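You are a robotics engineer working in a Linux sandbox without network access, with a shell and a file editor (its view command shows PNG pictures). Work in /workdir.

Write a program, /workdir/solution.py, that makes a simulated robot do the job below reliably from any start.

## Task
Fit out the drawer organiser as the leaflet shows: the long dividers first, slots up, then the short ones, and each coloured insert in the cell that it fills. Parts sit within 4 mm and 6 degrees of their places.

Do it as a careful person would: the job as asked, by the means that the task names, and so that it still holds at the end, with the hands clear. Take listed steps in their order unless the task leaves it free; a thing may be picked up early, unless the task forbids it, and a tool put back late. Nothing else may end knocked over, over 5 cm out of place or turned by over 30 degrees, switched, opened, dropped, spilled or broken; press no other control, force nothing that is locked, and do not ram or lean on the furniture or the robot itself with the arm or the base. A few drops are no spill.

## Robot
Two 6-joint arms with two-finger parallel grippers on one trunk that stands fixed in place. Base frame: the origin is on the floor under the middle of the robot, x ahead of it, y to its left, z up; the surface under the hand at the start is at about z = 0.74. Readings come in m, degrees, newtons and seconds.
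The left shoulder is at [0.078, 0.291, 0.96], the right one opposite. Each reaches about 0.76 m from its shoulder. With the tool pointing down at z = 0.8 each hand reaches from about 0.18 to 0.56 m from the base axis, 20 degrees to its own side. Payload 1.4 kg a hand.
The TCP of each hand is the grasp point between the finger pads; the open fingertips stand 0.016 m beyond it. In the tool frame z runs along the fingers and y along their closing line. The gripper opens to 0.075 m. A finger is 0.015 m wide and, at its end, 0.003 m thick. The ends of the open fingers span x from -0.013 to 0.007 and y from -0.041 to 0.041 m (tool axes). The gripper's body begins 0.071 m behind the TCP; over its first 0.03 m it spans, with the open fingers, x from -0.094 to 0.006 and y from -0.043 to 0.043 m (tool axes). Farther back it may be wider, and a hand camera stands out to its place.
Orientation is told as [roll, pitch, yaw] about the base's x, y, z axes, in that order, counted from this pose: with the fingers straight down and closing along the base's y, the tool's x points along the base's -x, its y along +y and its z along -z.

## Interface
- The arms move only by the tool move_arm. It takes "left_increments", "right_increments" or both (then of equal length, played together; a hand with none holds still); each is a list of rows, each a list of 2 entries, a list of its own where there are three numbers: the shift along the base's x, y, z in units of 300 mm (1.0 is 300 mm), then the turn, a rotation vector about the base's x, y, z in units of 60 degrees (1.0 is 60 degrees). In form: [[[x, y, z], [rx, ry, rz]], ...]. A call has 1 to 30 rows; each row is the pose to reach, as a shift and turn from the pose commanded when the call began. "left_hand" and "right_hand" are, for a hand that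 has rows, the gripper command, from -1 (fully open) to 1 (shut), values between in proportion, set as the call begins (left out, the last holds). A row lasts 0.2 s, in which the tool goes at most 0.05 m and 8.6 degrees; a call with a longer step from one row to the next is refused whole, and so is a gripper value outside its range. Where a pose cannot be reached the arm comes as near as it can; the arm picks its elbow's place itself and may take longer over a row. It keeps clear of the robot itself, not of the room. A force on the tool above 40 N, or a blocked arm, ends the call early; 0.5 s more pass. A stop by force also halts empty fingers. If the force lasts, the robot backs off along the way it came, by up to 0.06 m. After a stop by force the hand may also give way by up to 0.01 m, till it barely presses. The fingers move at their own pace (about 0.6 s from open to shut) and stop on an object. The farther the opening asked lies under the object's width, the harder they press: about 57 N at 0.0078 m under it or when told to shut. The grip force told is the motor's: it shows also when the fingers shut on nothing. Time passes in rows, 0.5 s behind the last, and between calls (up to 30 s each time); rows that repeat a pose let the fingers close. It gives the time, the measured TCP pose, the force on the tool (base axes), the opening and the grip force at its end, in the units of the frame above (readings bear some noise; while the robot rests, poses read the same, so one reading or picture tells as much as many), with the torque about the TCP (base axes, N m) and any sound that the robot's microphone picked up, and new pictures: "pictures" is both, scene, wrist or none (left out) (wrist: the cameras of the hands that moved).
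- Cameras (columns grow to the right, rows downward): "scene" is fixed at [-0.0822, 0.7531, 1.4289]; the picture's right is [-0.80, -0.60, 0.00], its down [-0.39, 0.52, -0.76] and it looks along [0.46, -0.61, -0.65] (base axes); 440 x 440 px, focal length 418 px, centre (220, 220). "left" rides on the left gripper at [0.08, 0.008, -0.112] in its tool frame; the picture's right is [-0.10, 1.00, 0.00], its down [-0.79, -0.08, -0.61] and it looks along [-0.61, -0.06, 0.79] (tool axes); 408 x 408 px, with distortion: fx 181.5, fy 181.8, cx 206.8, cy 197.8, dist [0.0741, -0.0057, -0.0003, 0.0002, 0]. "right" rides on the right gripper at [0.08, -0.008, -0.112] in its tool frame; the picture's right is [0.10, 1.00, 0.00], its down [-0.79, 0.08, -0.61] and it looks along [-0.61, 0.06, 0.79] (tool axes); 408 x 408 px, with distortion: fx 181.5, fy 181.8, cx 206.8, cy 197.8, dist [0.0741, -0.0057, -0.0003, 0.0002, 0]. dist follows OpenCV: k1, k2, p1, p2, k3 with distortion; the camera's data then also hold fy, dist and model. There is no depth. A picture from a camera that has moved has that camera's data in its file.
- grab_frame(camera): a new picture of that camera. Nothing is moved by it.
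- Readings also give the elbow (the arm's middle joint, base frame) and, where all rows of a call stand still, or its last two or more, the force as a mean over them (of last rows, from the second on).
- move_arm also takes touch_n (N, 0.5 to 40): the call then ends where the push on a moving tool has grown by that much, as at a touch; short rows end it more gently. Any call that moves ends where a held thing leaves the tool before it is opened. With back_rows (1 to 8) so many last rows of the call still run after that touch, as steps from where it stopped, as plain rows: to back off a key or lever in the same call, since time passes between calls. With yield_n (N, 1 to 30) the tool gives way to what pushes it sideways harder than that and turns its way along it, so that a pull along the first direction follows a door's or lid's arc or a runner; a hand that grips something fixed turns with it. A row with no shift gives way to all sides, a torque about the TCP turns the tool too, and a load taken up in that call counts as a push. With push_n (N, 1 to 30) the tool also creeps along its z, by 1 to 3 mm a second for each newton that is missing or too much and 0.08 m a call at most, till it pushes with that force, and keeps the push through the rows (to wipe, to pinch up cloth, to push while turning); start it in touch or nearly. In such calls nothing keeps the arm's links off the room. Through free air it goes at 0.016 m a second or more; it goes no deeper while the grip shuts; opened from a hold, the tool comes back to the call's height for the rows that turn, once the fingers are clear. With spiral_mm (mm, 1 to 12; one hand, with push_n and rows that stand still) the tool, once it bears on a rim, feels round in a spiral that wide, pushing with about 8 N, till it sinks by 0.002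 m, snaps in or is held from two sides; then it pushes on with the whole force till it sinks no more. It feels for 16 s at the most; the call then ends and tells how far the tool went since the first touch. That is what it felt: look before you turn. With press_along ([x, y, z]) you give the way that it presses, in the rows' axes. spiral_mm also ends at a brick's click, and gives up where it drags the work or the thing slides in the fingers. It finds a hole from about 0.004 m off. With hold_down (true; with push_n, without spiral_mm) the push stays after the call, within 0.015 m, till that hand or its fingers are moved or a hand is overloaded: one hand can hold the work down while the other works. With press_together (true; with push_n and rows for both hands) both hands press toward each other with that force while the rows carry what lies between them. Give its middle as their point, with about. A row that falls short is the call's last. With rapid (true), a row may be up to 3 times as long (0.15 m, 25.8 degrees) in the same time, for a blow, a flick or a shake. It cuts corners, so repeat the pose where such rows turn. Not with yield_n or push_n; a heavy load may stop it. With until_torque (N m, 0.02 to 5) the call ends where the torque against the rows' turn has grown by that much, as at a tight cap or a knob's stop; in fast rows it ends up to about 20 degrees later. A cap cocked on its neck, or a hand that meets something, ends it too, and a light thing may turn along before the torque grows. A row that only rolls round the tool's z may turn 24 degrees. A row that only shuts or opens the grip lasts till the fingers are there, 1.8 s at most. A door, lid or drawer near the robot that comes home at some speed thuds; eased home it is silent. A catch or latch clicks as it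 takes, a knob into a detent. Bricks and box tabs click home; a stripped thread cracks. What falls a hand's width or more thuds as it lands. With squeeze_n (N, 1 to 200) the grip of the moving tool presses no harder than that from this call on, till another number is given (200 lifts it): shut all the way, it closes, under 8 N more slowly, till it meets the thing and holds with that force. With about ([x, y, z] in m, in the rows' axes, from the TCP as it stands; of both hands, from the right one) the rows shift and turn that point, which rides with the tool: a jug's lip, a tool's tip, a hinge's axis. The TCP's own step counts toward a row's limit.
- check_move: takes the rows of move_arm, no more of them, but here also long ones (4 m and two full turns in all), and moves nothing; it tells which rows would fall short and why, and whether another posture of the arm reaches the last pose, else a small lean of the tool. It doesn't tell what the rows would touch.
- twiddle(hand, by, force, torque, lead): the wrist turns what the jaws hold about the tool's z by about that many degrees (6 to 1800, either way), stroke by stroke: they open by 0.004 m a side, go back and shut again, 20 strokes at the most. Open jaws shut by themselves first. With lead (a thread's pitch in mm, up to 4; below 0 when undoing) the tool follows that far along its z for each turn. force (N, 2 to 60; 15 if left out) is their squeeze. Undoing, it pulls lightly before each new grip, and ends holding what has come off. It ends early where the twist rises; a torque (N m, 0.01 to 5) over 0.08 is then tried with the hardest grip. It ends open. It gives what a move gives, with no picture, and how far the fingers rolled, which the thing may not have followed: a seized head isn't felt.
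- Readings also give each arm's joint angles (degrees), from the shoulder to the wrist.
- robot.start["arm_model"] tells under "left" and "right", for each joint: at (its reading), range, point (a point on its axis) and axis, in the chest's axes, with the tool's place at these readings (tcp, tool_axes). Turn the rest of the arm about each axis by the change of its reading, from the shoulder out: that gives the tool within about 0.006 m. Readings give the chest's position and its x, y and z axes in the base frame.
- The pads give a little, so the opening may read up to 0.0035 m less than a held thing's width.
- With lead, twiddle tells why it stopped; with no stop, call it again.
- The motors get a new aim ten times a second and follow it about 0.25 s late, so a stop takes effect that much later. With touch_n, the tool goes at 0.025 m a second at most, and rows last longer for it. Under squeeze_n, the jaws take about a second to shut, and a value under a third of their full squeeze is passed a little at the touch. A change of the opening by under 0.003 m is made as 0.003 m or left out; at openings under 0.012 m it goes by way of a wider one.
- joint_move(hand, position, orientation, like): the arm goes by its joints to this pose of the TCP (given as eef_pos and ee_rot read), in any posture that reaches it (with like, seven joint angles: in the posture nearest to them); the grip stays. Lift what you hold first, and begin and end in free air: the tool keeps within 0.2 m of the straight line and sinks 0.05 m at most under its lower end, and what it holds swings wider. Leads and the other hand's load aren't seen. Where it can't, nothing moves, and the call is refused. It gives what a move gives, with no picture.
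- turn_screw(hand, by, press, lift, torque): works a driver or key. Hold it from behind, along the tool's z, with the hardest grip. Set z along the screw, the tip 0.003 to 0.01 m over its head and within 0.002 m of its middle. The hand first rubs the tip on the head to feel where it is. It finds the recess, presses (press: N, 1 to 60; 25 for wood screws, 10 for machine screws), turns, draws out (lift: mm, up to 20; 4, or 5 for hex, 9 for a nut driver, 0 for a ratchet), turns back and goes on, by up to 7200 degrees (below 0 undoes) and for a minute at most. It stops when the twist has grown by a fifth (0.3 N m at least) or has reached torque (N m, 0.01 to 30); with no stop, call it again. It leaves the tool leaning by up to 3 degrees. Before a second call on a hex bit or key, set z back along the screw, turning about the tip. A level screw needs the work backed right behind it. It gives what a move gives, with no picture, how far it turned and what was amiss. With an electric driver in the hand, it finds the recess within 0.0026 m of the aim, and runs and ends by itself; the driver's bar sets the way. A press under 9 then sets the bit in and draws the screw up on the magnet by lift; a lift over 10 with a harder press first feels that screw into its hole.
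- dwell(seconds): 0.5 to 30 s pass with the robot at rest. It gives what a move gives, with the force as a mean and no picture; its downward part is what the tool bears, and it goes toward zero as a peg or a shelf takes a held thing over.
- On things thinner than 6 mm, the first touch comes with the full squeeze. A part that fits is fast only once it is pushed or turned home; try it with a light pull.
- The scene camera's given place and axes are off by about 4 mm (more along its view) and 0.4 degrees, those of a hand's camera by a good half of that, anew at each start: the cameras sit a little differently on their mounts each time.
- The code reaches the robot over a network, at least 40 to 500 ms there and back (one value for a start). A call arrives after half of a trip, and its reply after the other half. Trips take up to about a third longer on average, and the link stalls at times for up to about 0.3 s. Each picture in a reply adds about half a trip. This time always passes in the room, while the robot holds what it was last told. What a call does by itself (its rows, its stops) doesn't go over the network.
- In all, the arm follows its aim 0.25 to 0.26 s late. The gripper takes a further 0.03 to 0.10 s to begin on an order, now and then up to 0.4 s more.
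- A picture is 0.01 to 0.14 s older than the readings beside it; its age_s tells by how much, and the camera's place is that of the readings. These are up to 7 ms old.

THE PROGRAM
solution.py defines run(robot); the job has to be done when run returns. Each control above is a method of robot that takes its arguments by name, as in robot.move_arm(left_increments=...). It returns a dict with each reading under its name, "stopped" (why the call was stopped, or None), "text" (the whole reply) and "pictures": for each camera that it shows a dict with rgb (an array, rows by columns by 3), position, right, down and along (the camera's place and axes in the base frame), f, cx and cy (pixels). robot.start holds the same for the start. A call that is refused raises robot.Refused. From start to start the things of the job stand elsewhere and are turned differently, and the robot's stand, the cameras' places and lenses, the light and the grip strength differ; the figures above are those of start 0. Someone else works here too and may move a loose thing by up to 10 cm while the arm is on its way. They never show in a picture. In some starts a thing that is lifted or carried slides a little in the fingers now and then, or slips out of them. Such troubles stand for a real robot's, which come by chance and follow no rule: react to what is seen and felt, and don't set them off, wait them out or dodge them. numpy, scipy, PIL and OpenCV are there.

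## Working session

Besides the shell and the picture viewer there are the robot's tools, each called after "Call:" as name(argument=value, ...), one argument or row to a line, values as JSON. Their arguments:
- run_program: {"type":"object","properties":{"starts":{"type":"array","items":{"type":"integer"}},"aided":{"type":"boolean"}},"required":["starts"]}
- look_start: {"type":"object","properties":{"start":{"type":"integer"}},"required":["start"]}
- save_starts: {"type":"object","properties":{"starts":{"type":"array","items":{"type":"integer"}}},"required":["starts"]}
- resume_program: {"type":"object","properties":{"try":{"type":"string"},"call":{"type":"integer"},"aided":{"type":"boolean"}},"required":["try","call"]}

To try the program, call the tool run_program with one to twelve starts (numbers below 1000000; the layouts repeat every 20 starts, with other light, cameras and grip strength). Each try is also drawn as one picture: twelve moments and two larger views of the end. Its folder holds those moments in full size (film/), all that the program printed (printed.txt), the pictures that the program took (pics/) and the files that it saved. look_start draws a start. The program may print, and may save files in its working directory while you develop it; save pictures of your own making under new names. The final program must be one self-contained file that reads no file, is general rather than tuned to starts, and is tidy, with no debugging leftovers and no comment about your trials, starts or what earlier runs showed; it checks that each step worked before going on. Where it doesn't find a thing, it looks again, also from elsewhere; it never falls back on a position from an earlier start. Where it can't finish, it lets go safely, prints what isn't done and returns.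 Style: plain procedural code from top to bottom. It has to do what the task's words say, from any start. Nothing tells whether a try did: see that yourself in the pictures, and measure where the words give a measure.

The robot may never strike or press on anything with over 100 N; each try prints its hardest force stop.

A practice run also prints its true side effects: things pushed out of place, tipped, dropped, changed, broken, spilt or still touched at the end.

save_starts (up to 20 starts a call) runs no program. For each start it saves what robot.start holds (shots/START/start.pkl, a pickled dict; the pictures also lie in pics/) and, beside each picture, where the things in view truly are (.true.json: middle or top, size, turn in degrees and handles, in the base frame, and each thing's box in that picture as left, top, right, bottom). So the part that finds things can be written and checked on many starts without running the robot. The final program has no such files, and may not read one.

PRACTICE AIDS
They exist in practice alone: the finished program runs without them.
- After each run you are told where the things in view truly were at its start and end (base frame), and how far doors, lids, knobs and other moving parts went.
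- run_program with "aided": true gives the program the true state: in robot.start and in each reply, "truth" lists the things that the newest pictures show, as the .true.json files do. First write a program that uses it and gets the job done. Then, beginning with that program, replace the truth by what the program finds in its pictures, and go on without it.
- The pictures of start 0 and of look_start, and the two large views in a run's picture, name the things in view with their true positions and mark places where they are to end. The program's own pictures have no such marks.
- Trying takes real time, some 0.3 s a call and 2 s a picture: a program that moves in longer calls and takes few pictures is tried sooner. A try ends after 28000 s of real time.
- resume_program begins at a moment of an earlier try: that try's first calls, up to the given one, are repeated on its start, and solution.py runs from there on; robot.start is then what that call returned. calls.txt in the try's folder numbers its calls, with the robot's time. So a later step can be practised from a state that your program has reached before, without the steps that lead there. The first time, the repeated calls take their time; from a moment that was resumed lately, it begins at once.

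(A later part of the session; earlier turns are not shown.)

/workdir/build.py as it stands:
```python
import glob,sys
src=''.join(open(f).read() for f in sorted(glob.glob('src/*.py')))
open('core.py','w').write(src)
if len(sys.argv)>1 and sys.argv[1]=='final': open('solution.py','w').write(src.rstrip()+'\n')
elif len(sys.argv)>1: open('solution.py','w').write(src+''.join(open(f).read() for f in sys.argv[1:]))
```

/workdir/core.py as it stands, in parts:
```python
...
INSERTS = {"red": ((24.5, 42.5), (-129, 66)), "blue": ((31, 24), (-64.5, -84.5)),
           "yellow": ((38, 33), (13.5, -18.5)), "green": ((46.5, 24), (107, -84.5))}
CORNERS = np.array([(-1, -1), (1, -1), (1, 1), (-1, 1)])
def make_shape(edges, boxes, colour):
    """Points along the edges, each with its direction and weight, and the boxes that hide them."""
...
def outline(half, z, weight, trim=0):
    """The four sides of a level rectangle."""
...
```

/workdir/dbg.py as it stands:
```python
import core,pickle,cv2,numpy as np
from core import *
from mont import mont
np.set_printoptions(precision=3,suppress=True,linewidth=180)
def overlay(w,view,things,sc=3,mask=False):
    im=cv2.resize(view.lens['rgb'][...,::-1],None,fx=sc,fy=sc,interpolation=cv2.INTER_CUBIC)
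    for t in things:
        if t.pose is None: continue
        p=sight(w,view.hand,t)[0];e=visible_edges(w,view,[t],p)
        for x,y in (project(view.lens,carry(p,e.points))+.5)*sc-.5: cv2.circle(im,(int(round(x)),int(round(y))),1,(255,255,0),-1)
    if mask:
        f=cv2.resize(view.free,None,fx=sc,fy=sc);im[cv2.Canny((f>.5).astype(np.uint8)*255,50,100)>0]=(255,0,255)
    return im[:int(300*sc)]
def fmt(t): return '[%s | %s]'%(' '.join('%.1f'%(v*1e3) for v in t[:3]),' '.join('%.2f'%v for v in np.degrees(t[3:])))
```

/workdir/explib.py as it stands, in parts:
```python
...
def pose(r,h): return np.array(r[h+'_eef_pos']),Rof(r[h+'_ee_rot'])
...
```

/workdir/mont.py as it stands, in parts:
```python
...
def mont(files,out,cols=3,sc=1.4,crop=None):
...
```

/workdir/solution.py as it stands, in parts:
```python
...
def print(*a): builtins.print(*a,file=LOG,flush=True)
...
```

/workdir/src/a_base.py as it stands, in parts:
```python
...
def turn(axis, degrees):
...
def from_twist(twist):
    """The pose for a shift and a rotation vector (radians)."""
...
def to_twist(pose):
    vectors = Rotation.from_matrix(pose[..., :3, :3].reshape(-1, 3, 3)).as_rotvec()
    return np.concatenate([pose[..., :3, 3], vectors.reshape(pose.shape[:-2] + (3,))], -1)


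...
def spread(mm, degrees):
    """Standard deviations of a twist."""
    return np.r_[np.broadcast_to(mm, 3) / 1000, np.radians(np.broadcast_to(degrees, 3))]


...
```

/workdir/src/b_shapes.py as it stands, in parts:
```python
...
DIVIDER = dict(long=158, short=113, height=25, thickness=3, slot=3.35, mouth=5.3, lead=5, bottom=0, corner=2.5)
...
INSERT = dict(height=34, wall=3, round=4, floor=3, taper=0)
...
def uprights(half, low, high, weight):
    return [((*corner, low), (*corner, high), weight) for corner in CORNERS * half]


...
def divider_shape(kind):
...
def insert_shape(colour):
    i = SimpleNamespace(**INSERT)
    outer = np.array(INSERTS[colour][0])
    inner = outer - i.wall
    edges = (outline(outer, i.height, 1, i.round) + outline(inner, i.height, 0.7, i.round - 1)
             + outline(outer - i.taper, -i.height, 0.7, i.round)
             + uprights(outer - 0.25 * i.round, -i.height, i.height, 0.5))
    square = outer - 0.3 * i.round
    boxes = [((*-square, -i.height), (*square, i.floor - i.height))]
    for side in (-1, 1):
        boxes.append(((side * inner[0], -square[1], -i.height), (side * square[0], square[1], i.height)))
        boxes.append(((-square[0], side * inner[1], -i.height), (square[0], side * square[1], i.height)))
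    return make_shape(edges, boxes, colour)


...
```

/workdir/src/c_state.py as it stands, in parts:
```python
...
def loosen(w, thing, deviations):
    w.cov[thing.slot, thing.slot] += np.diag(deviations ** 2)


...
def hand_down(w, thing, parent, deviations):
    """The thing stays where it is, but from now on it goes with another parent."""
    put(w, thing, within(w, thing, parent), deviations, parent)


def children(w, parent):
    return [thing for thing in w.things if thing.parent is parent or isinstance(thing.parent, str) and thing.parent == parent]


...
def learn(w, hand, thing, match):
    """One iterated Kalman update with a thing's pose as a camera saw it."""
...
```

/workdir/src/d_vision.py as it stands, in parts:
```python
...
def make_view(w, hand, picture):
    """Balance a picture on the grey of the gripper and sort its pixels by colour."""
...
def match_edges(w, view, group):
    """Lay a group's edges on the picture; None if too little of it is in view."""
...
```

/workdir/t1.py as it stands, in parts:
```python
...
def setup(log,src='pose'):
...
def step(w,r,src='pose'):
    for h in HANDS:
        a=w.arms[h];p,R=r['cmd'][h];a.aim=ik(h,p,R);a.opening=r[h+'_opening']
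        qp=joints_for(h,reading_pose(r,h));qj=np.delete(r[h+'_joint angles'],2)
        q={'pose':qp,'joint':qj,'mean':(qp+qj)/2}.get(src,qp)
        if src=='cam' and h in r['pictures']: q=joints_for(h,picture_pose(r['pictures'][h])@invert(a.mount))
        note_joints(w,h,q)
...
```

```bash
cd /workdir; cat solution.py | tail -80; cat mont.py; python3 -c "
import pickle
log=pickle.load(open('runs/006_start3/log.pkl','rb'))
for i,r in enumerate(log):
    if r.get('pictures'): print(i,r.get('tag'),r.get('hand'),list(r['pictures']),r['left_opening'],r['right_opening'])
print(log[0]['truth'][:4])
"
```

```text
def Rof(rpy): return Rot.from_euler('xyz',rpy,degrees=True).as_matrix()@R0
def pose(r,h): return np.array(r[h+'_eef_pos']),Rof(r[h+'_ee_rot'])
class Bot:
    def __init__(s,robot):
        s.r=robot; s.last=robot.start; s.log=[robot.start]
        s.cmd={h:pose(robot.start,h) for h in('left','right')}
    def path(s,h,P,grip=None,pics=None,tag=None,quiet=False,**kw):
        p0,Ra=s.cmd[h]
        rows=[[list((p-p0)/.3),list(np.degrees(Rot.from_matrix(R@Ra.T).as_rotvec())/60)] for p,R in P]
        a={h+'_increments':rows}
        if grip is not None:a[h+'_hand']=grip
        if pics:a['pictures']=pics
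        r=s.r.move_arm(**a,**kw); s.cmd[h]=P[-1]; s.last=r
        if r['stopped'] or 'out of reach' in r['text']: s.cmd[h]=pose(r,h); print('STOP',r['stopped'],[l for l in r['text'].split('\n') if 'reach' in l])
        r['cmd']=dict(s.cmd); r['hand']=h; r['tag']=tag; s.log.append(r)
        if not quiet: print(tag,h,'cmd',np.round(P[-1][0],4),np.round(Rot.from_matrix(P[-1][1]@R0.T).as_euler('xyz',degrees=True),1),'got',r[h+'_eef_pos'],r[h+'_ee_rot'],'F',r[h+'_ft_force'],'open',r[h+'_opening'])
        return r
    def go(s,h,p,R,hold=1,step=0.04,**kw):
        p0,Ra=s.cmd[h]; Rb=Rof(R) if np.ndim(R)==1 else R
        d=np.array(p)-p0; w=Rot.from_matrix(Rb@Ra.T).as_rotvec()
        n=int(max(1,np.ceil(np.linalg.norm(d)/step),np.ceil(np.degrees(np.linalg.norm(w))/7)))
        P=[(p0+d*min(1,(i+1)/n),Rot.from_rotvec(w*min(1,(i+1)/n)).as_matrix()@Ra) for i in range(min(30,n+hold))]
        return s.path(h,P,**kw)
    def goq(s,h,q,hold=1,**kw):
        q0=ik(h,*s.cmd[h]);n=1
        while True:
            P=[fk(h,q0+(q-q0)*i/n) for i in range(n+1)]
            if all(np.linalg.norm(a[0]-b[0])<.04 and np.linalg.norm(Rot.from_matrix(a[1]@b[1].T).as_rotvec())<np.radians(8) for a,b in zip(P,P[1:])):break
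            n+=1
        P=P[1:]+[P[-1]]*hold
        if len(P)>30: s.path(h,P[:20],quiet=True);P=P[20:]
        return s.path(h,P,**kw)
    def save(s,name='log.pkl'):
        pickle.dump(s.log,open(name,'wb'))
import builtins
LOG=open('log.txt','w')
def print(*a): builtins.print(*a,file=LOG,flush=True)
def settle(b,h,p,R,n=2,**kw):
    r=b.go(h,p,R)
    for i in range(n):
        pm,Rm=pose(r,h);pc,Rc=b.cmd[h]
        r=b.go(h,pc+.7*(p-pm),Rot.from_rotvec(.7*Rot.from_matrix(R@Rm.T).as_rotvec()).as_matrix()@Rc,**(kw if i==n-1 else {}))
    return r
def run(robot):
    b=Bot(robot)
    T={}
    for t in robot.start['truth']: T.setdefault(t['name'],[]).append(t)
    c=np.array(T['bamboo case'][0]['centre']);cy=T['bamboo case'][0]['yaw']
    # rack views
    d=T['short divider'][0];p=np.array(d['centre']);y=d['yaw']
    for yy,pt in((0,20),(-60,10),(60,10),(-90,0),(90,0)):
        b.goq('left',ik('left',p+[0,0,.12],Rz(y+yy)@Ry(pt)@R0),pics='wrist',tag='rack')
    R=Rz(y)@R0;g=p+[0,-.002,.018]
    b.goq('left',ik('left',g+[0,0,.07],R),grip=.3,pics='wrist',tag='above')
    settle(b,'left',g,R,pics='wrist',tag='at')
    b.go('left',*b.cmd['left'],grip=1,hold=3,pics='wrist',tag='shut')
    r=b.go('left',g+[0,0,.1],R,step=.02,pics='both',tag='lift');print(r['text'])
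    b.goq('left',ik('left',np.array([.36,.1,.89]),Rz(0)@R0),pics='wrist',tag='overcase')
    b.goq('right',ik('right',np.array([.36,-.15,.95]),Rz(90)@Ry(-15)@R0),pics='both',tag='lookatleft')
    b.go('right',[.36,-.17,.95],Rz(90)@Ry(-40)@R0,pics='wrist',tag='lookatleft')
    b.goq('left',ik('left',np.array([.36,.25,.89]),Rz(0)@R0))
    b.goq('right',ik('right',np.array([.40,-.3,.93]),Rz(0)@Ry(20)@R0),pics='wrist',tag='ins')
    b.goq('right',ik('right',np.array([.42,-.35,.88]),Rz(-70)@Ry(10)@R0),pics='wrist',tag='ins')
    b.goq('right',ik('right',np.array([.45,-.32,.88]),Rz(70)@Ry(10)@R0),pics='wrist',tag='ins')
    # drag the case by its right wall
    g=c+Rz(cy)@[.16,-.018,0];g[2]=.797;R=Rz(cy+90)@R0
    b.goq('right',ik('right',g+[0,0,.08],R),grip=.1)
    settle(b,'right',g,R,pics='wrist',tag='wall')
    b.go('right',*b.cmd['right'],grip=1,hold=3,tag='shut')
    for k in range(1,5): r=b.go('right',g+[-.025*k,0,0],R,step=.01,tag='drag',pics='both' if k==4 else None)
    b.go('right',pose(r,'right')[0],R)
    b.go('right',*b.cmd['right'],grip=.1,hold=3)
    b.go('right',b.cmd['right'][0]+[0,0,.1],R)
    # pinch the red insert
    d=T['red insert'][0];y=d['yaw']+180+90-180;R=Rz(y)@R0;g=np.array(d['centre'])+Rz(y)@[0,.0235,.032]
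    b.goq('right',ik('right',g+[0,0,.08],R),grip=.4,pics='wrist',tag='above')
    settle(b,'right',g,R,pics='wrist',tag='at')
    b.go('right',*b.cmd['right'],grip=1,hold=3,pics='wrist',tag='shut')
    r=b.go('right',g+[0,0,.1],R,step=.02,pics='both',tag='lift');print(r['text'])
    b.save()
import sys,cv2,numpy as np
def mont(files,out,cols=3,sc=1.4,crop=None):
    ims=[]
    for f in files:
        im=cv2.imread(f) if isinstance(f,str) else f
        if crop: im=im[crop[1]:crop[3],crop[0]:crop[2]]
        im=cv2.resize(im,None,fx=sc,fy=sc,interpolation=cv2.INTER_CUBIC)
        if isinstance(f,str): cv2.putText(im,f.split('/')[-1][:-4],(3,14),0,0.5,(255,0,255),1)
        ims.append(im)
    H=max(i.shape[0] for i in ims);W=max(i.shape[1] for i in ims)
    ims=[cv2.copyMakeBorder(i,0,H-i.shape[0],0,W-i.shape[1],0) for i in ims]
    while len(ims)%cols: ims.append(np.zeros_like(ims[0]))
    cv2.imwrite(out,np.vstack([np.hstack(ims[i:i+cols]) for i in range(0,len(ims),cols)]))
if __name__=='__main__':
    crop=None;a=sys.argv[1:]
    if a[3].startswith('c='): crop=list(map(int,a[3][2:].split(',')));a.pop(3)
    mont(a[3:],a[0],int(a[1]),float(a[2]),crop)
0 None None ['scene', 'right', 'left'] 0.0751 0.0751
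1 rack left ['left'] 0.0751 0.0751
2 rack left ['left'] 0.0751 0.0751
3 rack left ['left'] 0.0751 0.0751
4 rack left ['left'] 0.0751 0.0751
5 rack left ['left'] 0.0751 0.0751
6 above left ['left'] 0.0265 0.0751
9 at left ['left'] 0.0265 0.0751
10 shut left ['left'] 0.0052 0.0751
11 lift left ['scene', 'left'] 0.0052 0.0751
12 overcase left ['left'] 0.0052 0.0751
13 lookatleft right ['scene', 'right'] 0.0052 0.0751
14 lookatleft right ['right'] 0.0052 0.0751
16 ins right ['right'] 0.0052 0.0751
17 ins right ['right'] 0.0052 0.0751
18 ins right ['right'] 0.0052 0.0751
22 wall right ['right'] 0.0052 0.034
27 drag right ['scene', 'right'] 0.0052 0.0099
31 above right ['right'] 0.0052 0.0229
34 at right ['right'] 0.0052 0.0229
35 shut right ['right'] 0.0052 0.0022
36 lift right ['scene', 'right'] 0.0052 0.0022
[{'name': 'bamboo case', 'centre': [0.414, -0.024, 0.769], 'size': [0.33, 0.24, 0.058], 'yaw': -92.0, 'tilt': 0, 'foot_top_z': [0.74, 0.798]}, {'name': 'long divider', 'centre': [0.399, 0.408, 0.774], 'size': [0.316, 0.006, 0.05], 'yaw': 7.0, 'tilt': 0, 'foot_top_z': [0.749, 0.799]}, {'name': 'long divider', 'centre': [0.405, 0.361, 0.774], 'size': [0.316, 0.006, 0.05], 'yaw': -173.0, 'tilt': 0, 'foot_top_z': [0.749, 0.799]}, {'name': 'short divider', 'centre': [0.41, 0.313, 0.774], 'size': [0.226, 0.006, 0.05], 'yaw': 7.0, 'tilt': 0, 'foot_top_z': [0.749, 0.799]}]
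```

View /workdir/start0/pics/000_scene.png

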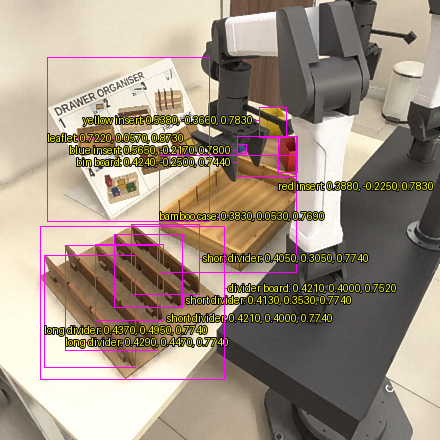

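```bash
cd /workdir; python3 build.py; cat > t2.py <<'E'
from t1 import *
log=pickle.load(open('runs/006_start3/log.pkl','rb'))
w=setup(log);N={}
for t in w.things: N.setdefault(t.name,[]).append(t)
case,rack=w.things[:2];divs=w.things[2:7]
ims=[]
for i,r in enumerate(log[1:10],1):
    step(w,r);h=r['hand']
    if h not in r['pictures']: continue
    v=make_view(w,h,r['pictures'][h])
    for g in ([rack]+divs,[case]):
        m=match_edges(w,v,g)
        if m is None: continue
        print(i,g[0].name,'q %.2f s %.1f score %.0f'%(m.quality,m.surprise,m.score))
        if m.quality>.3: learn(w,h,g[0],m)
    ims.append(overlay(w,v,[rack,case]+divs,sc=3,mask=True))
for k,im in enumerate(ims): cv2.imwrite(f'v/r{k}.png',im)
E
python3 t2.py
```

```text
1 rack q 0.74 s 1.1 score 699
1 case q 0.78 s 2.0 score 202
2 rack q 0.76 s 2.1 score 838
2 case q 0.70 s 0.4 score 122
3 rack q 0.81 s 2.2 score 793
3 case q 0.64 s 0.1 score 29
4 rack q 0.74 s 3.2 score 810
4 case q 0.76 s 0.0 score 72
5 rack q 0.79 s 1.3 score 855
6 rack q 0.82 s 12.3 score 669
6 case q 0.69 s 1.9 score 119
9 rack q 0.81 s 5.7 score 521
9 case q 0.59 s 1.3 score 39
```

View /workdir/v/r3.png

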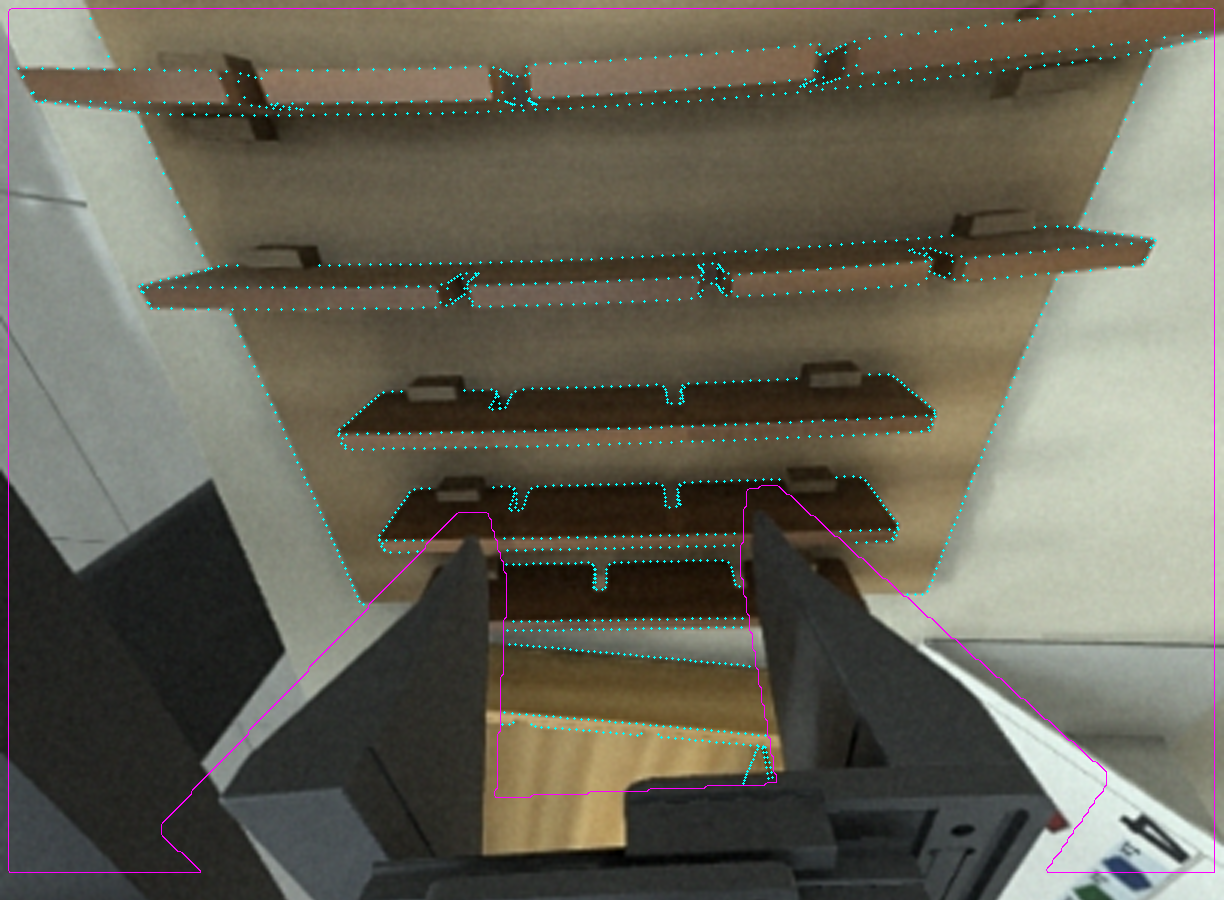

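View /workdir/v/r6.png

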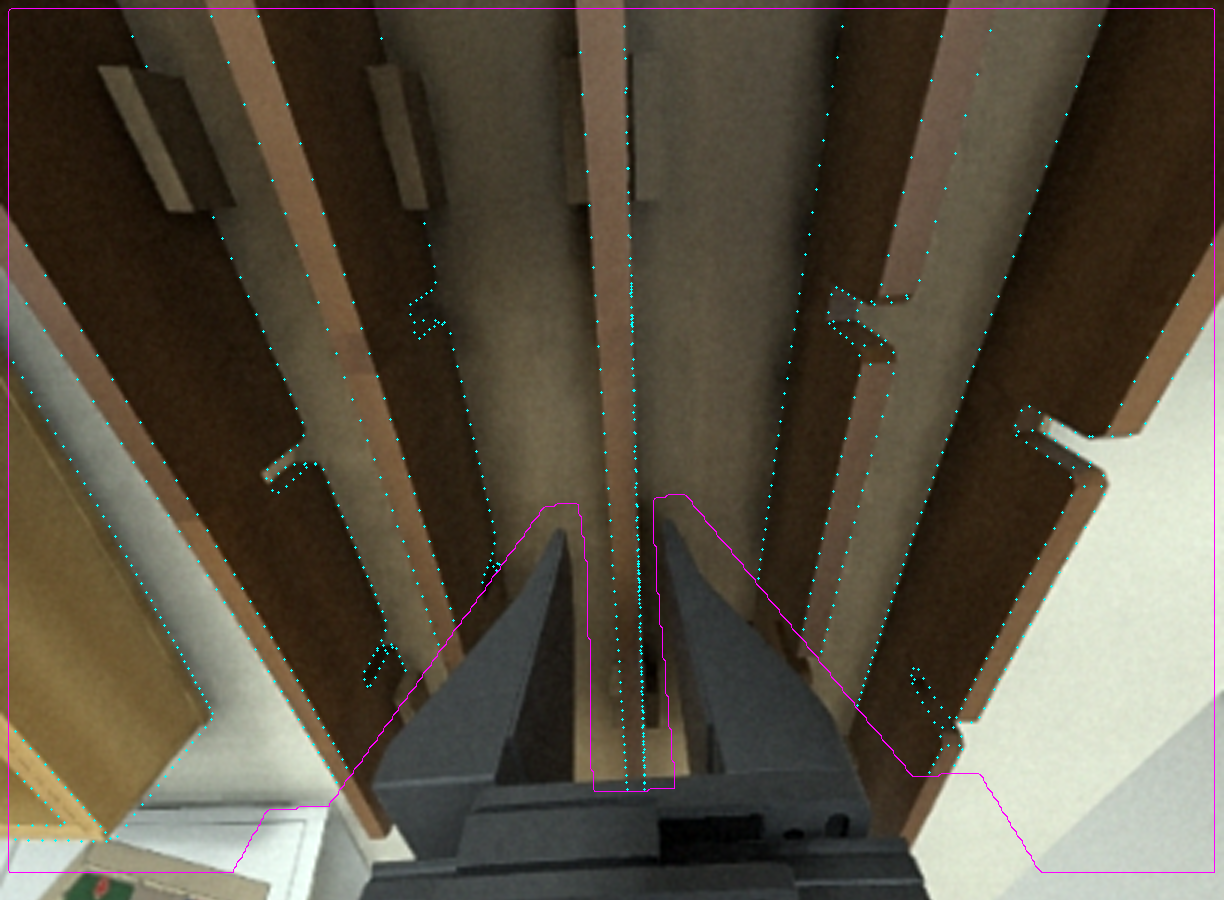

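```bash
cd /workdir; cat > t2.py <<'E'
from t1 import *
log=pickle.load(open('runs/006_start3/log.pkl','rb'))
w=setup(log);N={}
for t in w.things: N.setdefault(t.name,[]).append(t)
case,rack=w.things[:2];divs=w.things[2:7];ins=w.things[7:]
for i,r in enumerate(log[1:],1):
    step(w,r);h=r['hand']
    if i==10:
        hand_down(w,divs[2],'left',spread([3,.5,2],[1,2,1]))
    if i==27: loosen(w,case,spread([20,20,0],[0,0,5]))
    if i==35: hand_down(w,ins[0],'right',spread([3,3,2],[2,2,2]))
    if h not in r['pictures']: continue
    v=make_view(w,h,r['pictures'][h])
    out=[]
    for g in [[rack]+children(w,rack),[case]]+[[t] for t in ins]+[[t] for t in children(w,'left')]:
        m=match_edges(w,v,g)
        if m is None: continue
        out.append('%s q%.2f s%.1f %.0f'%(g[0].name,m.quality,m.surprise,m.score))
        if m.quality>.3: learn(w,h,g[0],m)
    print(i,'; '.join(out))
    if i>=10: print('   held',fmt(to_twist(divs[2].pose@from_twist(w.mean[divs[2].slot])@turn('y',180))),fmt(np.sqrt(np.diag(w.cov)[divs[2].slot])))
    cv2.imwrite(f'v/r{i}.png',overlay(w,v,w.things,sc=3,mask=True))
E
python3 t2.py
```

```text
1 rack q0.74 s1.1 699; case q0.78 s2.0 202
2 rack q0.76 s2.1 838; case q0.70 s0.4 122
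3 rack q0.81 s2.2 793; case q0.64 s0.1 29
4 rack q0.74 s3.2 810; case q0.76 s0.0 72
5 rack q0.79 s1.3 855
6 rack q0.82 s12.3 669; case q0.69 s1.9 119
9 rack q0.81 s5.7 521; case q0.59 s1.3 39
10 rack q0.77 s30.9 426; case q0.54 s0.9 36; short q0.69 s2.6 45
   held [-0.8 0.7 15.1 | 0.32 0.27 0.60] [1.1 0.3 1.7 | 0.21 1.60 0.34]
11 rack q0.79 s12.7 599; case q0.58 s4.8 111; short q0.33 s0.6 22
   held [-1.0 0.7 15.1 | 0.42 0.50 0.75] [1.0 0.3 1.7 | 0.18 1.56 0.31]
12 rack q0.81 s5.6 546; case q0.59 s6.8 214; blue q0.84 s0.2 8; short q0.28 s0.1 18
   held [-1.0 0.7 15.1 | 0.41 0.49 0.76] [1.0 0.3 1.7 | 0.18 1.56 0.31]
13 rack q0.50 s0.4 57; case q0.68 s8.5 360; short q0.58 s4.2 89
   held [0.1 0.7 16.4 | 0.25 -0.17 0.69] [0.3 0.3 0.9 | 0.15 0.21 0.29]
14 rack q0.73 s0.4 93; case q0.72 s3.3 333; short q0.73 s0.3 104
   held [0.2 0.7 16.4 | 0.26 -0.26 0.69] [0.3 0.3 0.9 | 0.15 0.15 0.29]
16 rack q0.71 s2.2 195; case q0.70 s5.1 340; red q0.72 s1.4 92; blue q0.51 s3.1 35; yellow q0.44 s1.1 33; short q0.84 s1.1 9
   held [0.1 0.7 16.5 | 0.26 -0.23 0.72] [0.3 0.3 0.9 | 0.14 0.14 0.29]
17 case q0.71 s1.1 26; red q0.55 s4.4 57; blue q0.46 s15.9 54; yellow q0.40 s2.1 25; green q0.46 s1.1 58
   held [0.1 0.7 16.5 | 0.26 -0.24 0.71] [0.3 0.3 0.9 | 0.14 0.14 0.29]
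18 case q0.67 s2.9 85; red q0.63 s0.8 61; blue q0.39 s1.0 31; yellow q0.60 s5.7 79
   held [0.1 0.7 16.5 | 0.26 -0.22 0.71] [0.3 0.3 0.9 | 0.14 0.14 0.29]
22 case q0.66 s1.9 123; red q0.42 s4.4 16; yellow q0.58 s0.5 18
   held [0.1 0.7 16.5 | 0.26 -0.22 0.71] [0.3 0.3 0.9 | 0.14 0.14 0.29]
27 case q0.30 s0.6 40; red q0.54 s2.1 50; yellow q0.69 s1.1 7
   held [0.1 0.7 16.5 | 0.27 -0.21 0.71] [0.3 0.3 0.9 | 0.14 0.14 0.29]
31 red q0.54 s1.6 54; blue q0.53 s4.6 56; yellow q0.61 s4.2 81; green q0.57 s7.4 86
   held [0.1 0.7 16.5 | 0.27 -0.21 0.71] [0.3 0.3 0.9 | 0.14 0.14 0.29]
34 red q0.45 s2.3 43; blue q0.13 s0.1 8; yellow q0.32 s8.1 44; green q0.45 s0.5 45
   held [0.1 0.7 16.4 | 0.27 -0.21 0.71] [0.3 0.3 0.9 | 0.14 0.14 0.29]
35 red q0.48 s1.8 37; blue q0.13 s0.2 8; yellow q0.37 s0.4 50; green q0.46 s0.2 46
   held [0.1 0.7 16.4 | 0.27 -0.20 0.71] [0.3 0.3 0.9 | 0.14 0.14 0.29]
36 red q0.51 s0.2 40; blue q0.54 s1.5 57; yellow q0.60 s3.4 79; green q0.59 s2.8 89
   held [0.1 0.7 16.4 | 0.27 -0.20 0.72] [0.3 0.3 0.9 | 0.14 0.14 0.29]
```

View /workdir/v/r14.png

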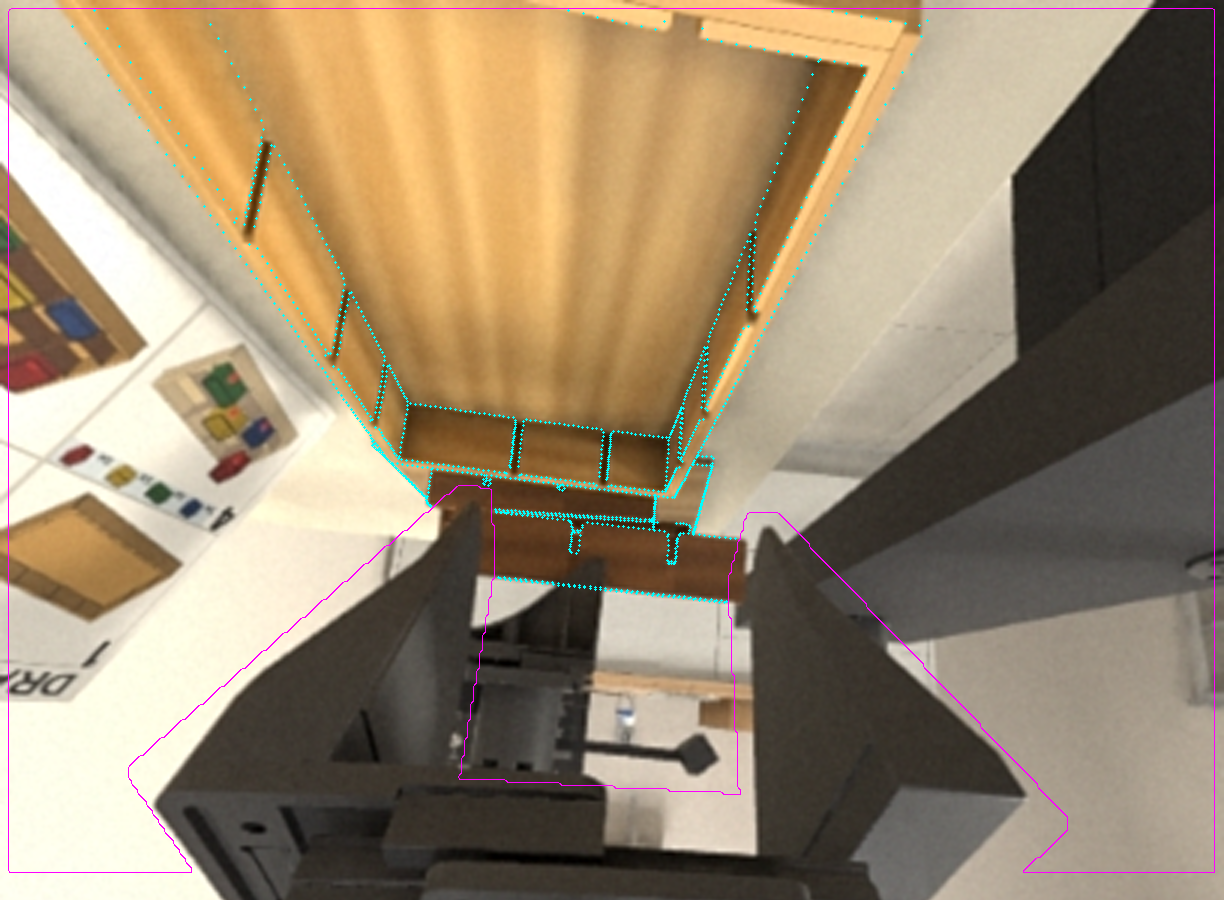

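View /workdir/v/r34.png

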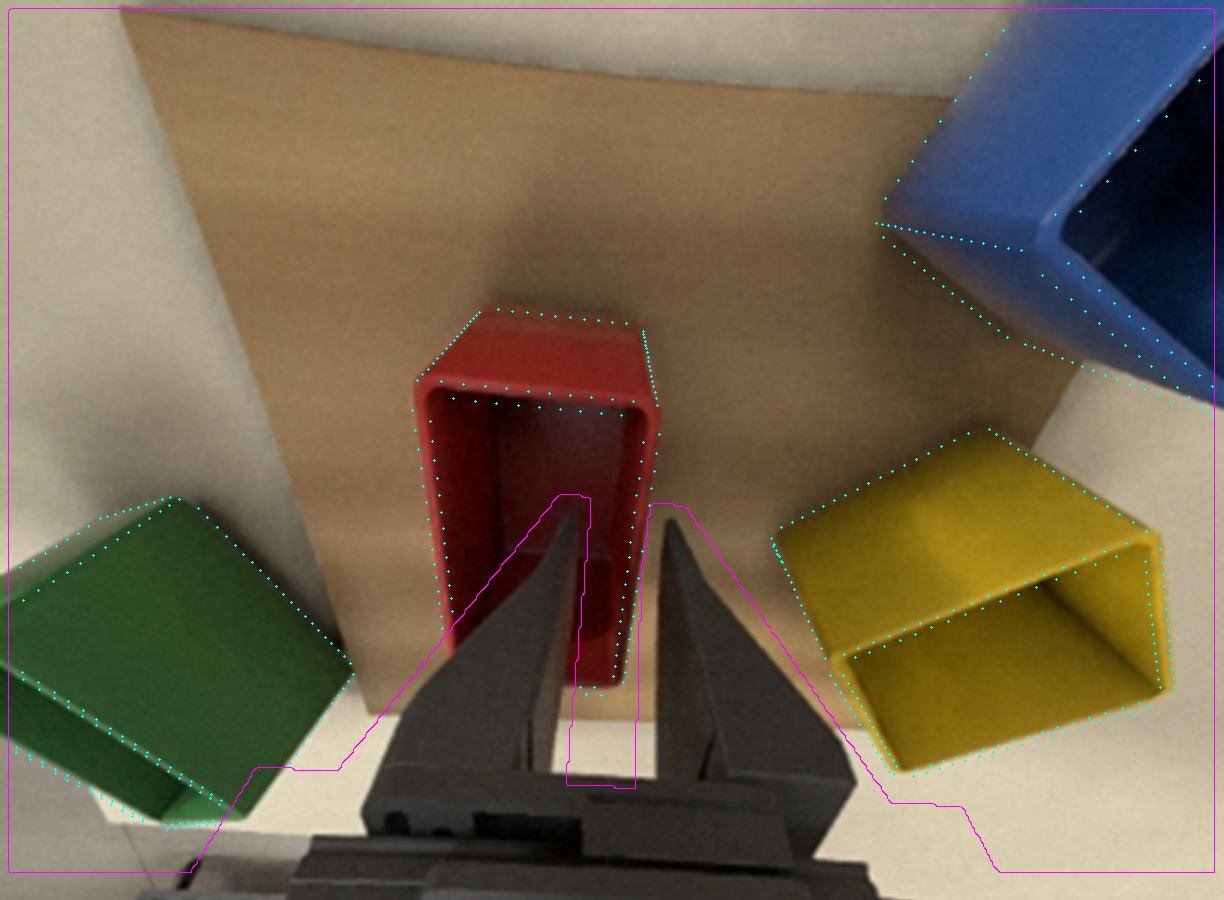

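View /workdir/v/r18.png

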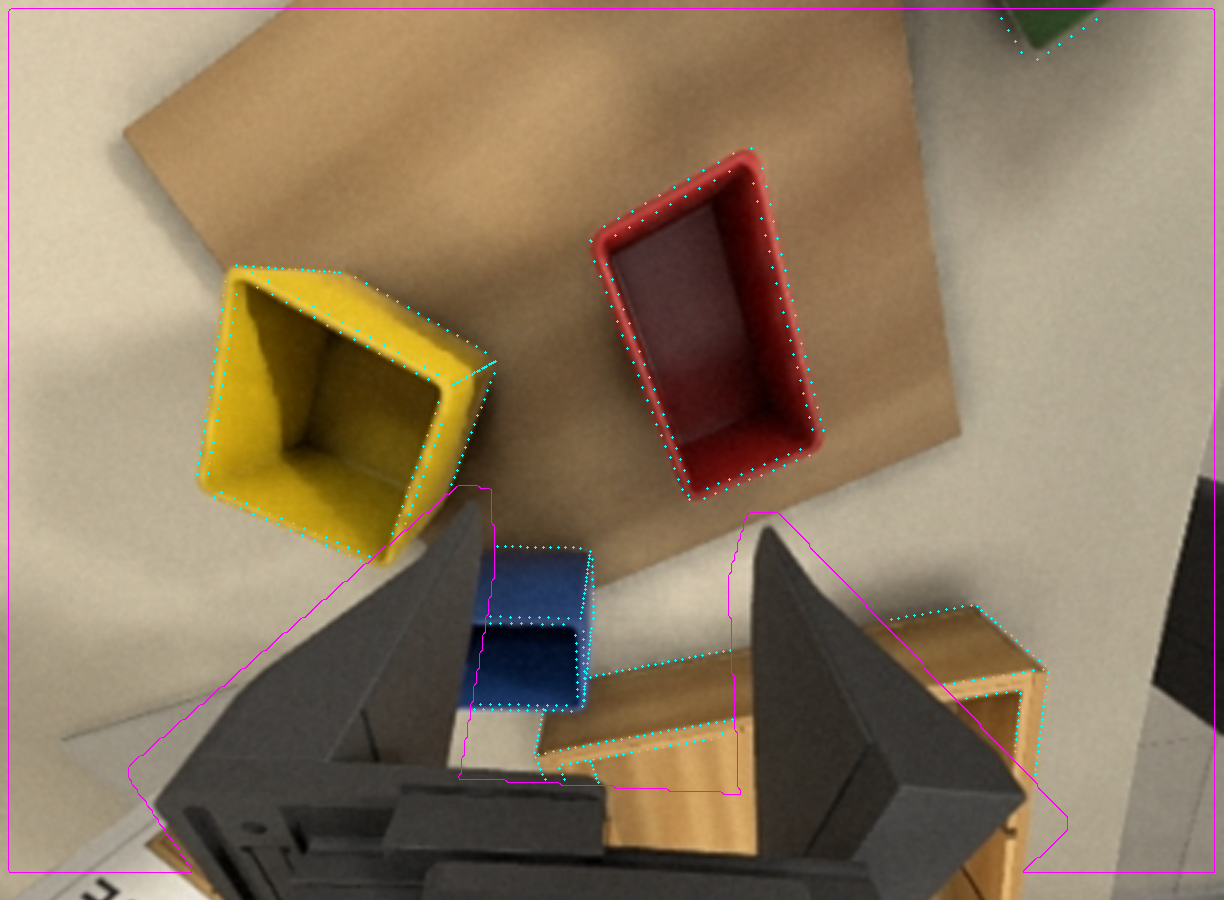

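```bash
cd /workdir; cat > t3.py <<'E'
from t1 import *
import core,copy,itertools
log=pickle.load(open('runs/006_start3/log.pkl','rb'))
def ishape(colour,wall=2,rnd=3,taper=0,low=0,top=0,grow=0,cut=.25):
    outer=np.array(INSERTS[colour][0])+grow;inner=outer-wall;H=34
    edges=(outline(outer,H-top,1,rnd)+outline(inner,H-top,.7,rnd-1)+outline(outer-taper,-H+low,.7,rnd)+[((*(c*(outer-cut*rnd-taper)),-H+low),(*(c*(outer-cut*rnd)),H),.5) for c in CORNERS])
    square=outer-.3*rnd-taper
    boxes=[((*-square,-H+low),(*square,3-H))]
    square=outer-.3*rnd
    for side in (-1,1):
        boxes.append(((side*inner[0],-square[1],-H+low+3*taper),(side*square[0],square[1],H-top)))
        boxes.append(((-square[0],side*inner[1],-H+low+3*taper),(square[0],side*square[1],H-top)))
    return make_shape(edges,boxes,colour)
w=setup(log);case,rack=w.things[:2];divs=w.things[2:7];ins=w.things[7:]
for t in ins:t.shape=ishape(t.name)
S=[]
for i,r in enumerate(log[1:],1):
    step(w,r);h=r['hand']
    if i==10: hand_down(w,divs[2],'left',spread([3,.5,2],[1,2,1]))
    if i==27: loosen(w,case,spread([20,20,0],[0,0,5]))
    if i==35: hand_down(w,ins[0],'right',spread([3,3,2],[2,2,2]))
    if h not in r['pictures']: continue
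    v=make_view(w,h,r['pictures'][h])
    for g in [[rack]+children(w,rack),[case]]+[[t] for t in ins]+[[t] for t in children(w,'left')]:
        m=match_edges(w,v,g)
        if m is not None and m.quality>.3: learn(w,h,g[0],m)
    if i in(16,17,18,31,34,36): S.append((copy.deepcopy(w),v))
def score(**k):
    tot=0;n=0
    for w,v in S:
        for t in w.things[7:]: t.shape=ishape(t.name,**k)
        for t in w.things[7:]:
            c=w.cov.copy();loosen(w,t,spread(.4,.3));m=match_edges(w,v,[t]);w.cov=c
            if m: tot+=m.score;n+=m.edges.weights.sum()
    return tot/n
best=dict(wall=2,rnd=3,taper=0,low=0,top=0,grow=0,cut=.25)
for it in range(2):
  for k,vals in dict(wall=[1.5,1.8,2,2.3,2.6,3],taper=[0,.5,1,1.5,2,3],low=[0,1,2,3],top=[0,.5,1],grow=[-1,-.5,-.25,0,.25],rnd=[2,3,4,5],cut=[0,.15,.25,.35]).items():
    s=[score(**{**best,k:x}) for x in vals];best[k]=vals[np.argmax(s)];print(k,vals,np.round(s,3))
print(best)
E
time python3 t3.py
```

```text
wall [1.5, 1.8, 2, 2.3, 2.6, 3] [0.485 0.496 0.51  0.542 0.561 0.538]
taper [0, 0.5, 1, 1.5, 2, 3] [0.553 0.58  0.589 0.593 0.596 0.597]
low [0, 1, 2, 3] [0.598 0.591 0.572 0.566]
top [0, 0.5, 1] [0.598 0.592 0.587]
grow [-1, -0.5, -0.25, 0, 0.25] [0.513 0.563 0.592 0.597 0.566]
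rnd [2, 3, 4, 5] [0.599 0.598 0.589 0.583]
cut [0, 0.15, 0.25, 0.35] [0.594 0.597 0.598 0.595]
wall [1.5, 1.8, 2, 2.3, 2.6, 3] [0.522 0.534 0.546 0.578 0.592 0.587]
taper [0, 0.5, 1, 1.5, 2, 3] [0.543 0.568 0.589 0.599 0.606 0.599]
low [0, 1, 2, 3] [0.606 0.602 0.6   0.592]
top [0, 0.5, 1] [0.606 0.605 0.603]
grow [-1, -0.5, -0.25, 0, 0.25] [0.535 0.591 0.607 0.607 0.58 ]
rnd [2, 3, 4, 5] [0.613 0.603 0.592 0.574]
cut [0, 0.15, 0.25, 0.35] [0.607 0.604 0.607 0.61 ]
{'wall': 2.6, 'rnd': 2, 'taper': 2, 'low': 0, 'top': 0, 'grow': -0.25, 'cut': 0.35}
real	0m49.098s
user	1m36.344s
sys	0m0.240s
```

```bash
cd /workdir; python3 - <<'E'
import pickle,cv2,numpy as np
from mont import mont
log=pickle.load(open('runs/006_start3/log.pkl','rb'))
ims=[(np.clip((log[i]['pictures']['right']['rgb'][:290,:,::-1]/255.)**.6,0,1)*255).astype(np.uint8) for i in (16,17,31,36)]
mont(ims,'v/a.png',2,2.2)
E
```

```text
(no output)
```

View /workdir/v/a.png

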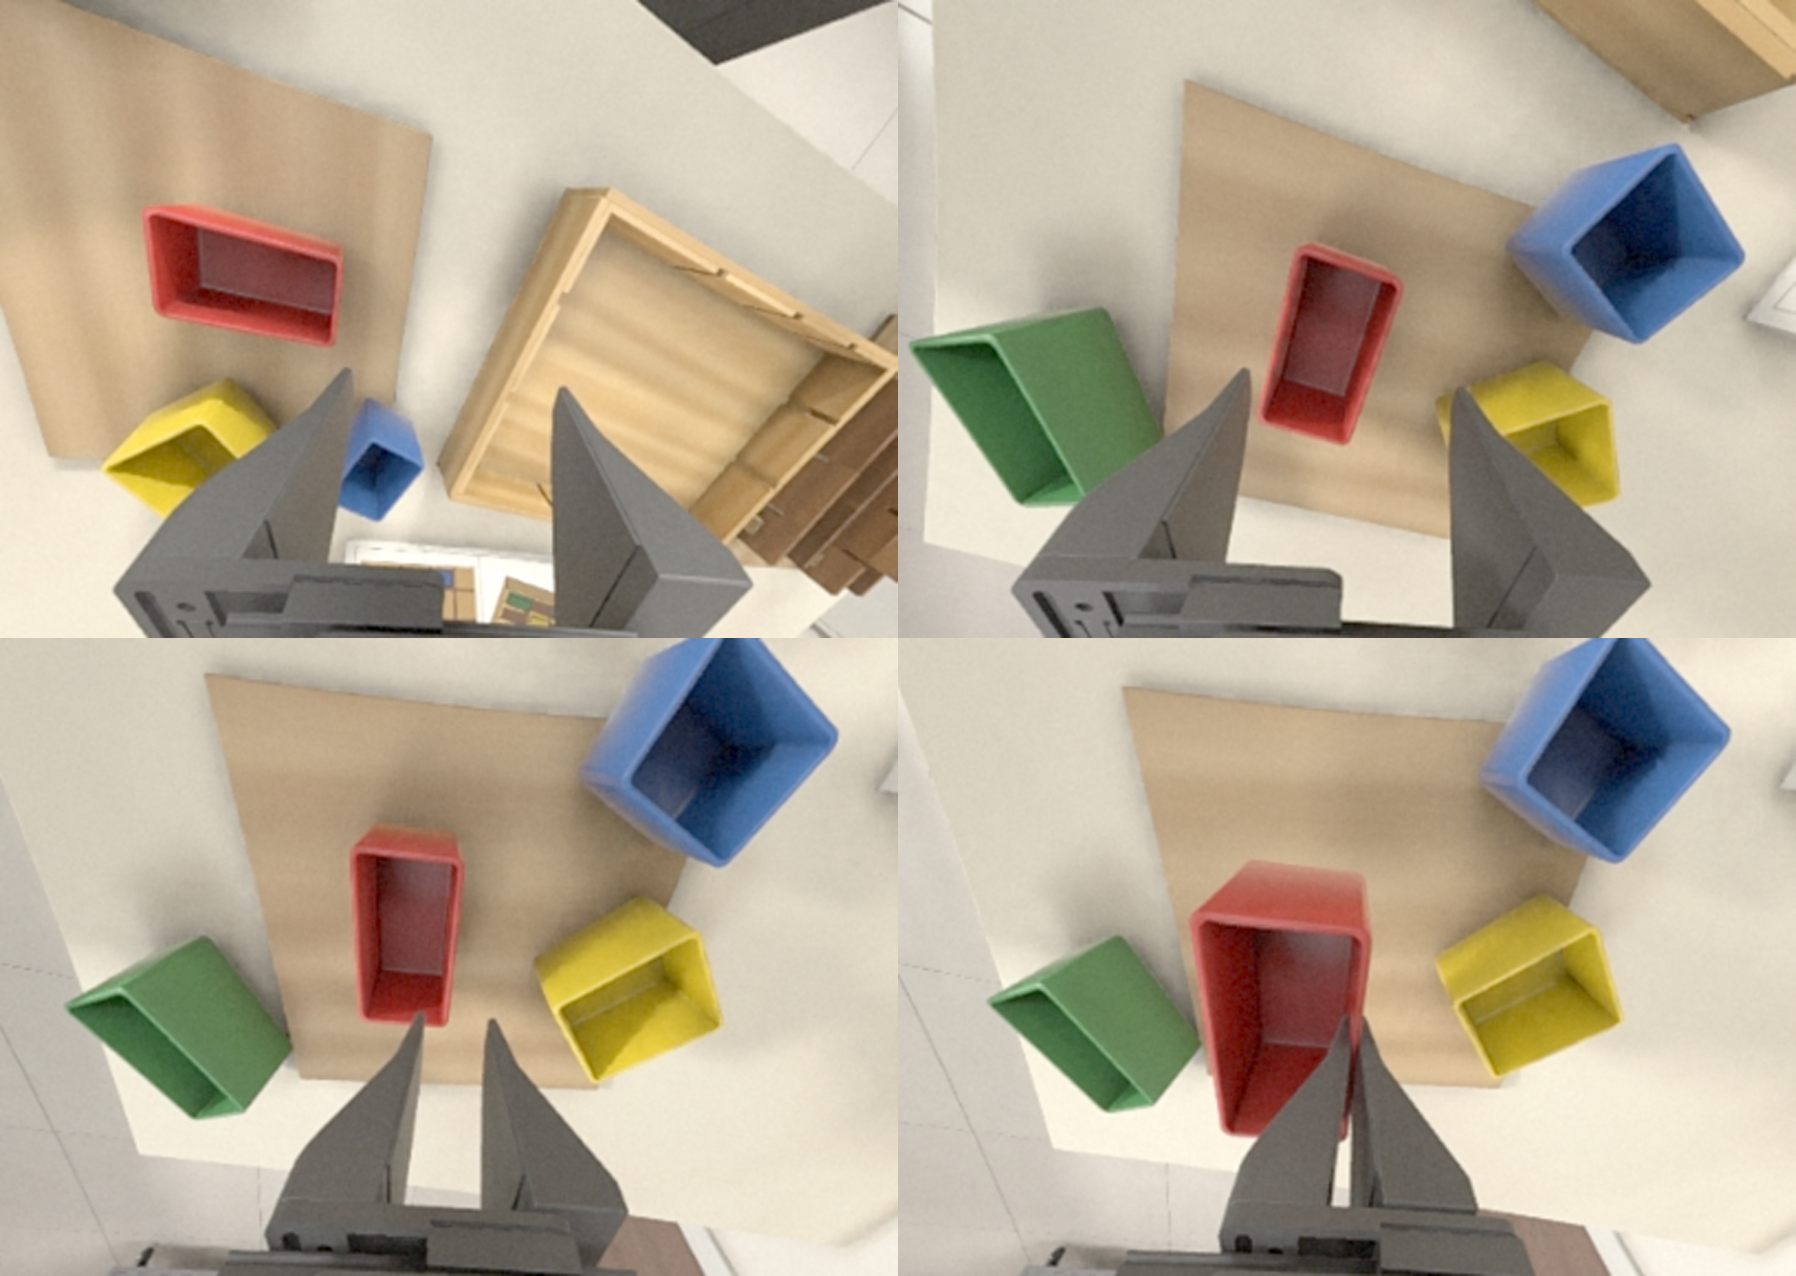

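```bash
cd /workdir; sed -i 's/^INSERT = .*/INSERT = dict(height=34, wall=2.6, round=3, floor=3, taper=2)/' src/b_shapes.py
python3 - <<'E'
s=open('/workdir/src/b_shapes.py').read()
s=s.replace('''             + outline(outer - i.taper, -i.height, 0.7, i.round)
             + uprights(outer - 0.25 * i.round, -i.height, i.height, 0.5))
    square = outer - 0.3 * i.round
    boxes = [((*-square, -i.height), (*square, i.floor - i.height))]
    for side in (-1, 1):
        boxes.append(((side * inner[0], -square[1], -i.height), (side * square[0], square[1], i.height)))
        boxes.append(((-square[0], side * inner[1], -i.height), (square[0], side * square[1], i.height)))
''','''             + outline(outer - i.taper, -i.height, 0.7, i.round)
             + uprights(outer - 0.3 * i.round, i.lead - i.height, i.height, 0.5))
    square, waist = outer - 0.3 * i.round, i.lead - i.height
    boxes = [((*(i.taper - square), -i.height), (*(square - i.taper), waist))]
    for side in (-1, 1):
        boxes.append(((side * inner[0], -square[1], waist), (side * square[0], square[1], i.height)))
        boxes.append(((-square[0], side * inner[1], waist), (square[0], side * square[1], i.height)))
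''').replace('floor=3, taper=2','taper=2, lead=8')
open('/workdir/src/b_shapes.py','w').write(s)
E
python3 build.py
cat > t4.py <<'E'
from t1 import *
import core,copy,itertools
log=pickle.load(open('runs/006_start3/log.pkl','rb'))
w=setup(log);case,rack=w.things[:2];divs=w.things[2:7];ins=w.things[7:]
S=[]
for i,r in enumerate(log[1:],1):
    step(w,r);h=r['hand']
    if i==10: hand_down(w,divs[2],'left',spread([3,.5,2],[1,2,1]))
    if i==27: break
    if h not in r['pictures']: continue
    v=make_view(w,h,r['pictures'][h])
    for g in [[rack]+children(w,rack),[case]]+[[t] for t in children(w,'left')]+[[t] for t in ins]:
        m=match_edges(w,v,g)
        if m is not None and m.quality>.3: learn(w,h,g[0],m)
    if i in(1,2,3,4,5,6,9,10,11,13,14,16,17,18): S.append((copy.deepcopy(w),v))
def score(sel):
    tot=0;n=0
    for w,v in S:
        for t in w.things[2:7]: t.shape=divider_shape(t.name)
        for t in w.things[7:]: t.shape=insert_shape(t.name)
        for t in w.things[sel]:
            m=match_edges(w,v,[t])
            if m: tot+=m.score;n+=m.edges.weights.sum()
    return tot/n
for k,vals in dict(slot=[3,3.35,3.7,4,4.5],mouth=[4,4.5,5.3,6,7],lead=[2,3,5,7],bottom=[-2,-1,0,1],corner=[.5,1.5,2.5,3.5,5]).items():
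    s=[]
    for x in vals: DIVIDER[k]=x;s.append(score(slice(2,7)))
    DIVIDER[k]=vals[np.argmax(s)];print(k,vals,np.round(s,4))
for k,vals in dict(lead=[2,5,8,12,20,30],taper=[1,1.5,2,2.5,3]).items():
    s=[]
    for x in vals: INSERT[k]=x;s.append(score(slice(7,11)))
    INSERT[k]=vals[np.argmax(s)];print(k,vals,np.round(s,4))
E
time python3 t4.py
```

```text
slot [3, 3.35, 3.7, 4, 4.5] [0.7732 0.7804 0.7764 0.7683 0.7543]
mouth [4, 4.5, 5.3, 6, 7] [0.7782 0.7789 0.7803 0.7782 0.7736]
lead [2, 3, 5, 7] [0.7777 0.7793 0.7804 0.7803]
bottom [-2, -1, 0, 1] [0.7746 0.7795 0.7806 0.7801]
corner [0.5, 1.5, 2.5, 3.5, 5] [0.7765 0.7809 0.7805 0.778  0.7754]
lead [2, 5, 8, 12, 20, 30] [0.5952 0.5913 0.5769 0.5694 0.5754 0.5788]
taper [1, 1.5, 2, 2.5, 3] [0.5725 0.5936 0.5952 0.5998 0.5819]
real	1m5.197s
user	1m56.278s
sys	0m0.543s
```

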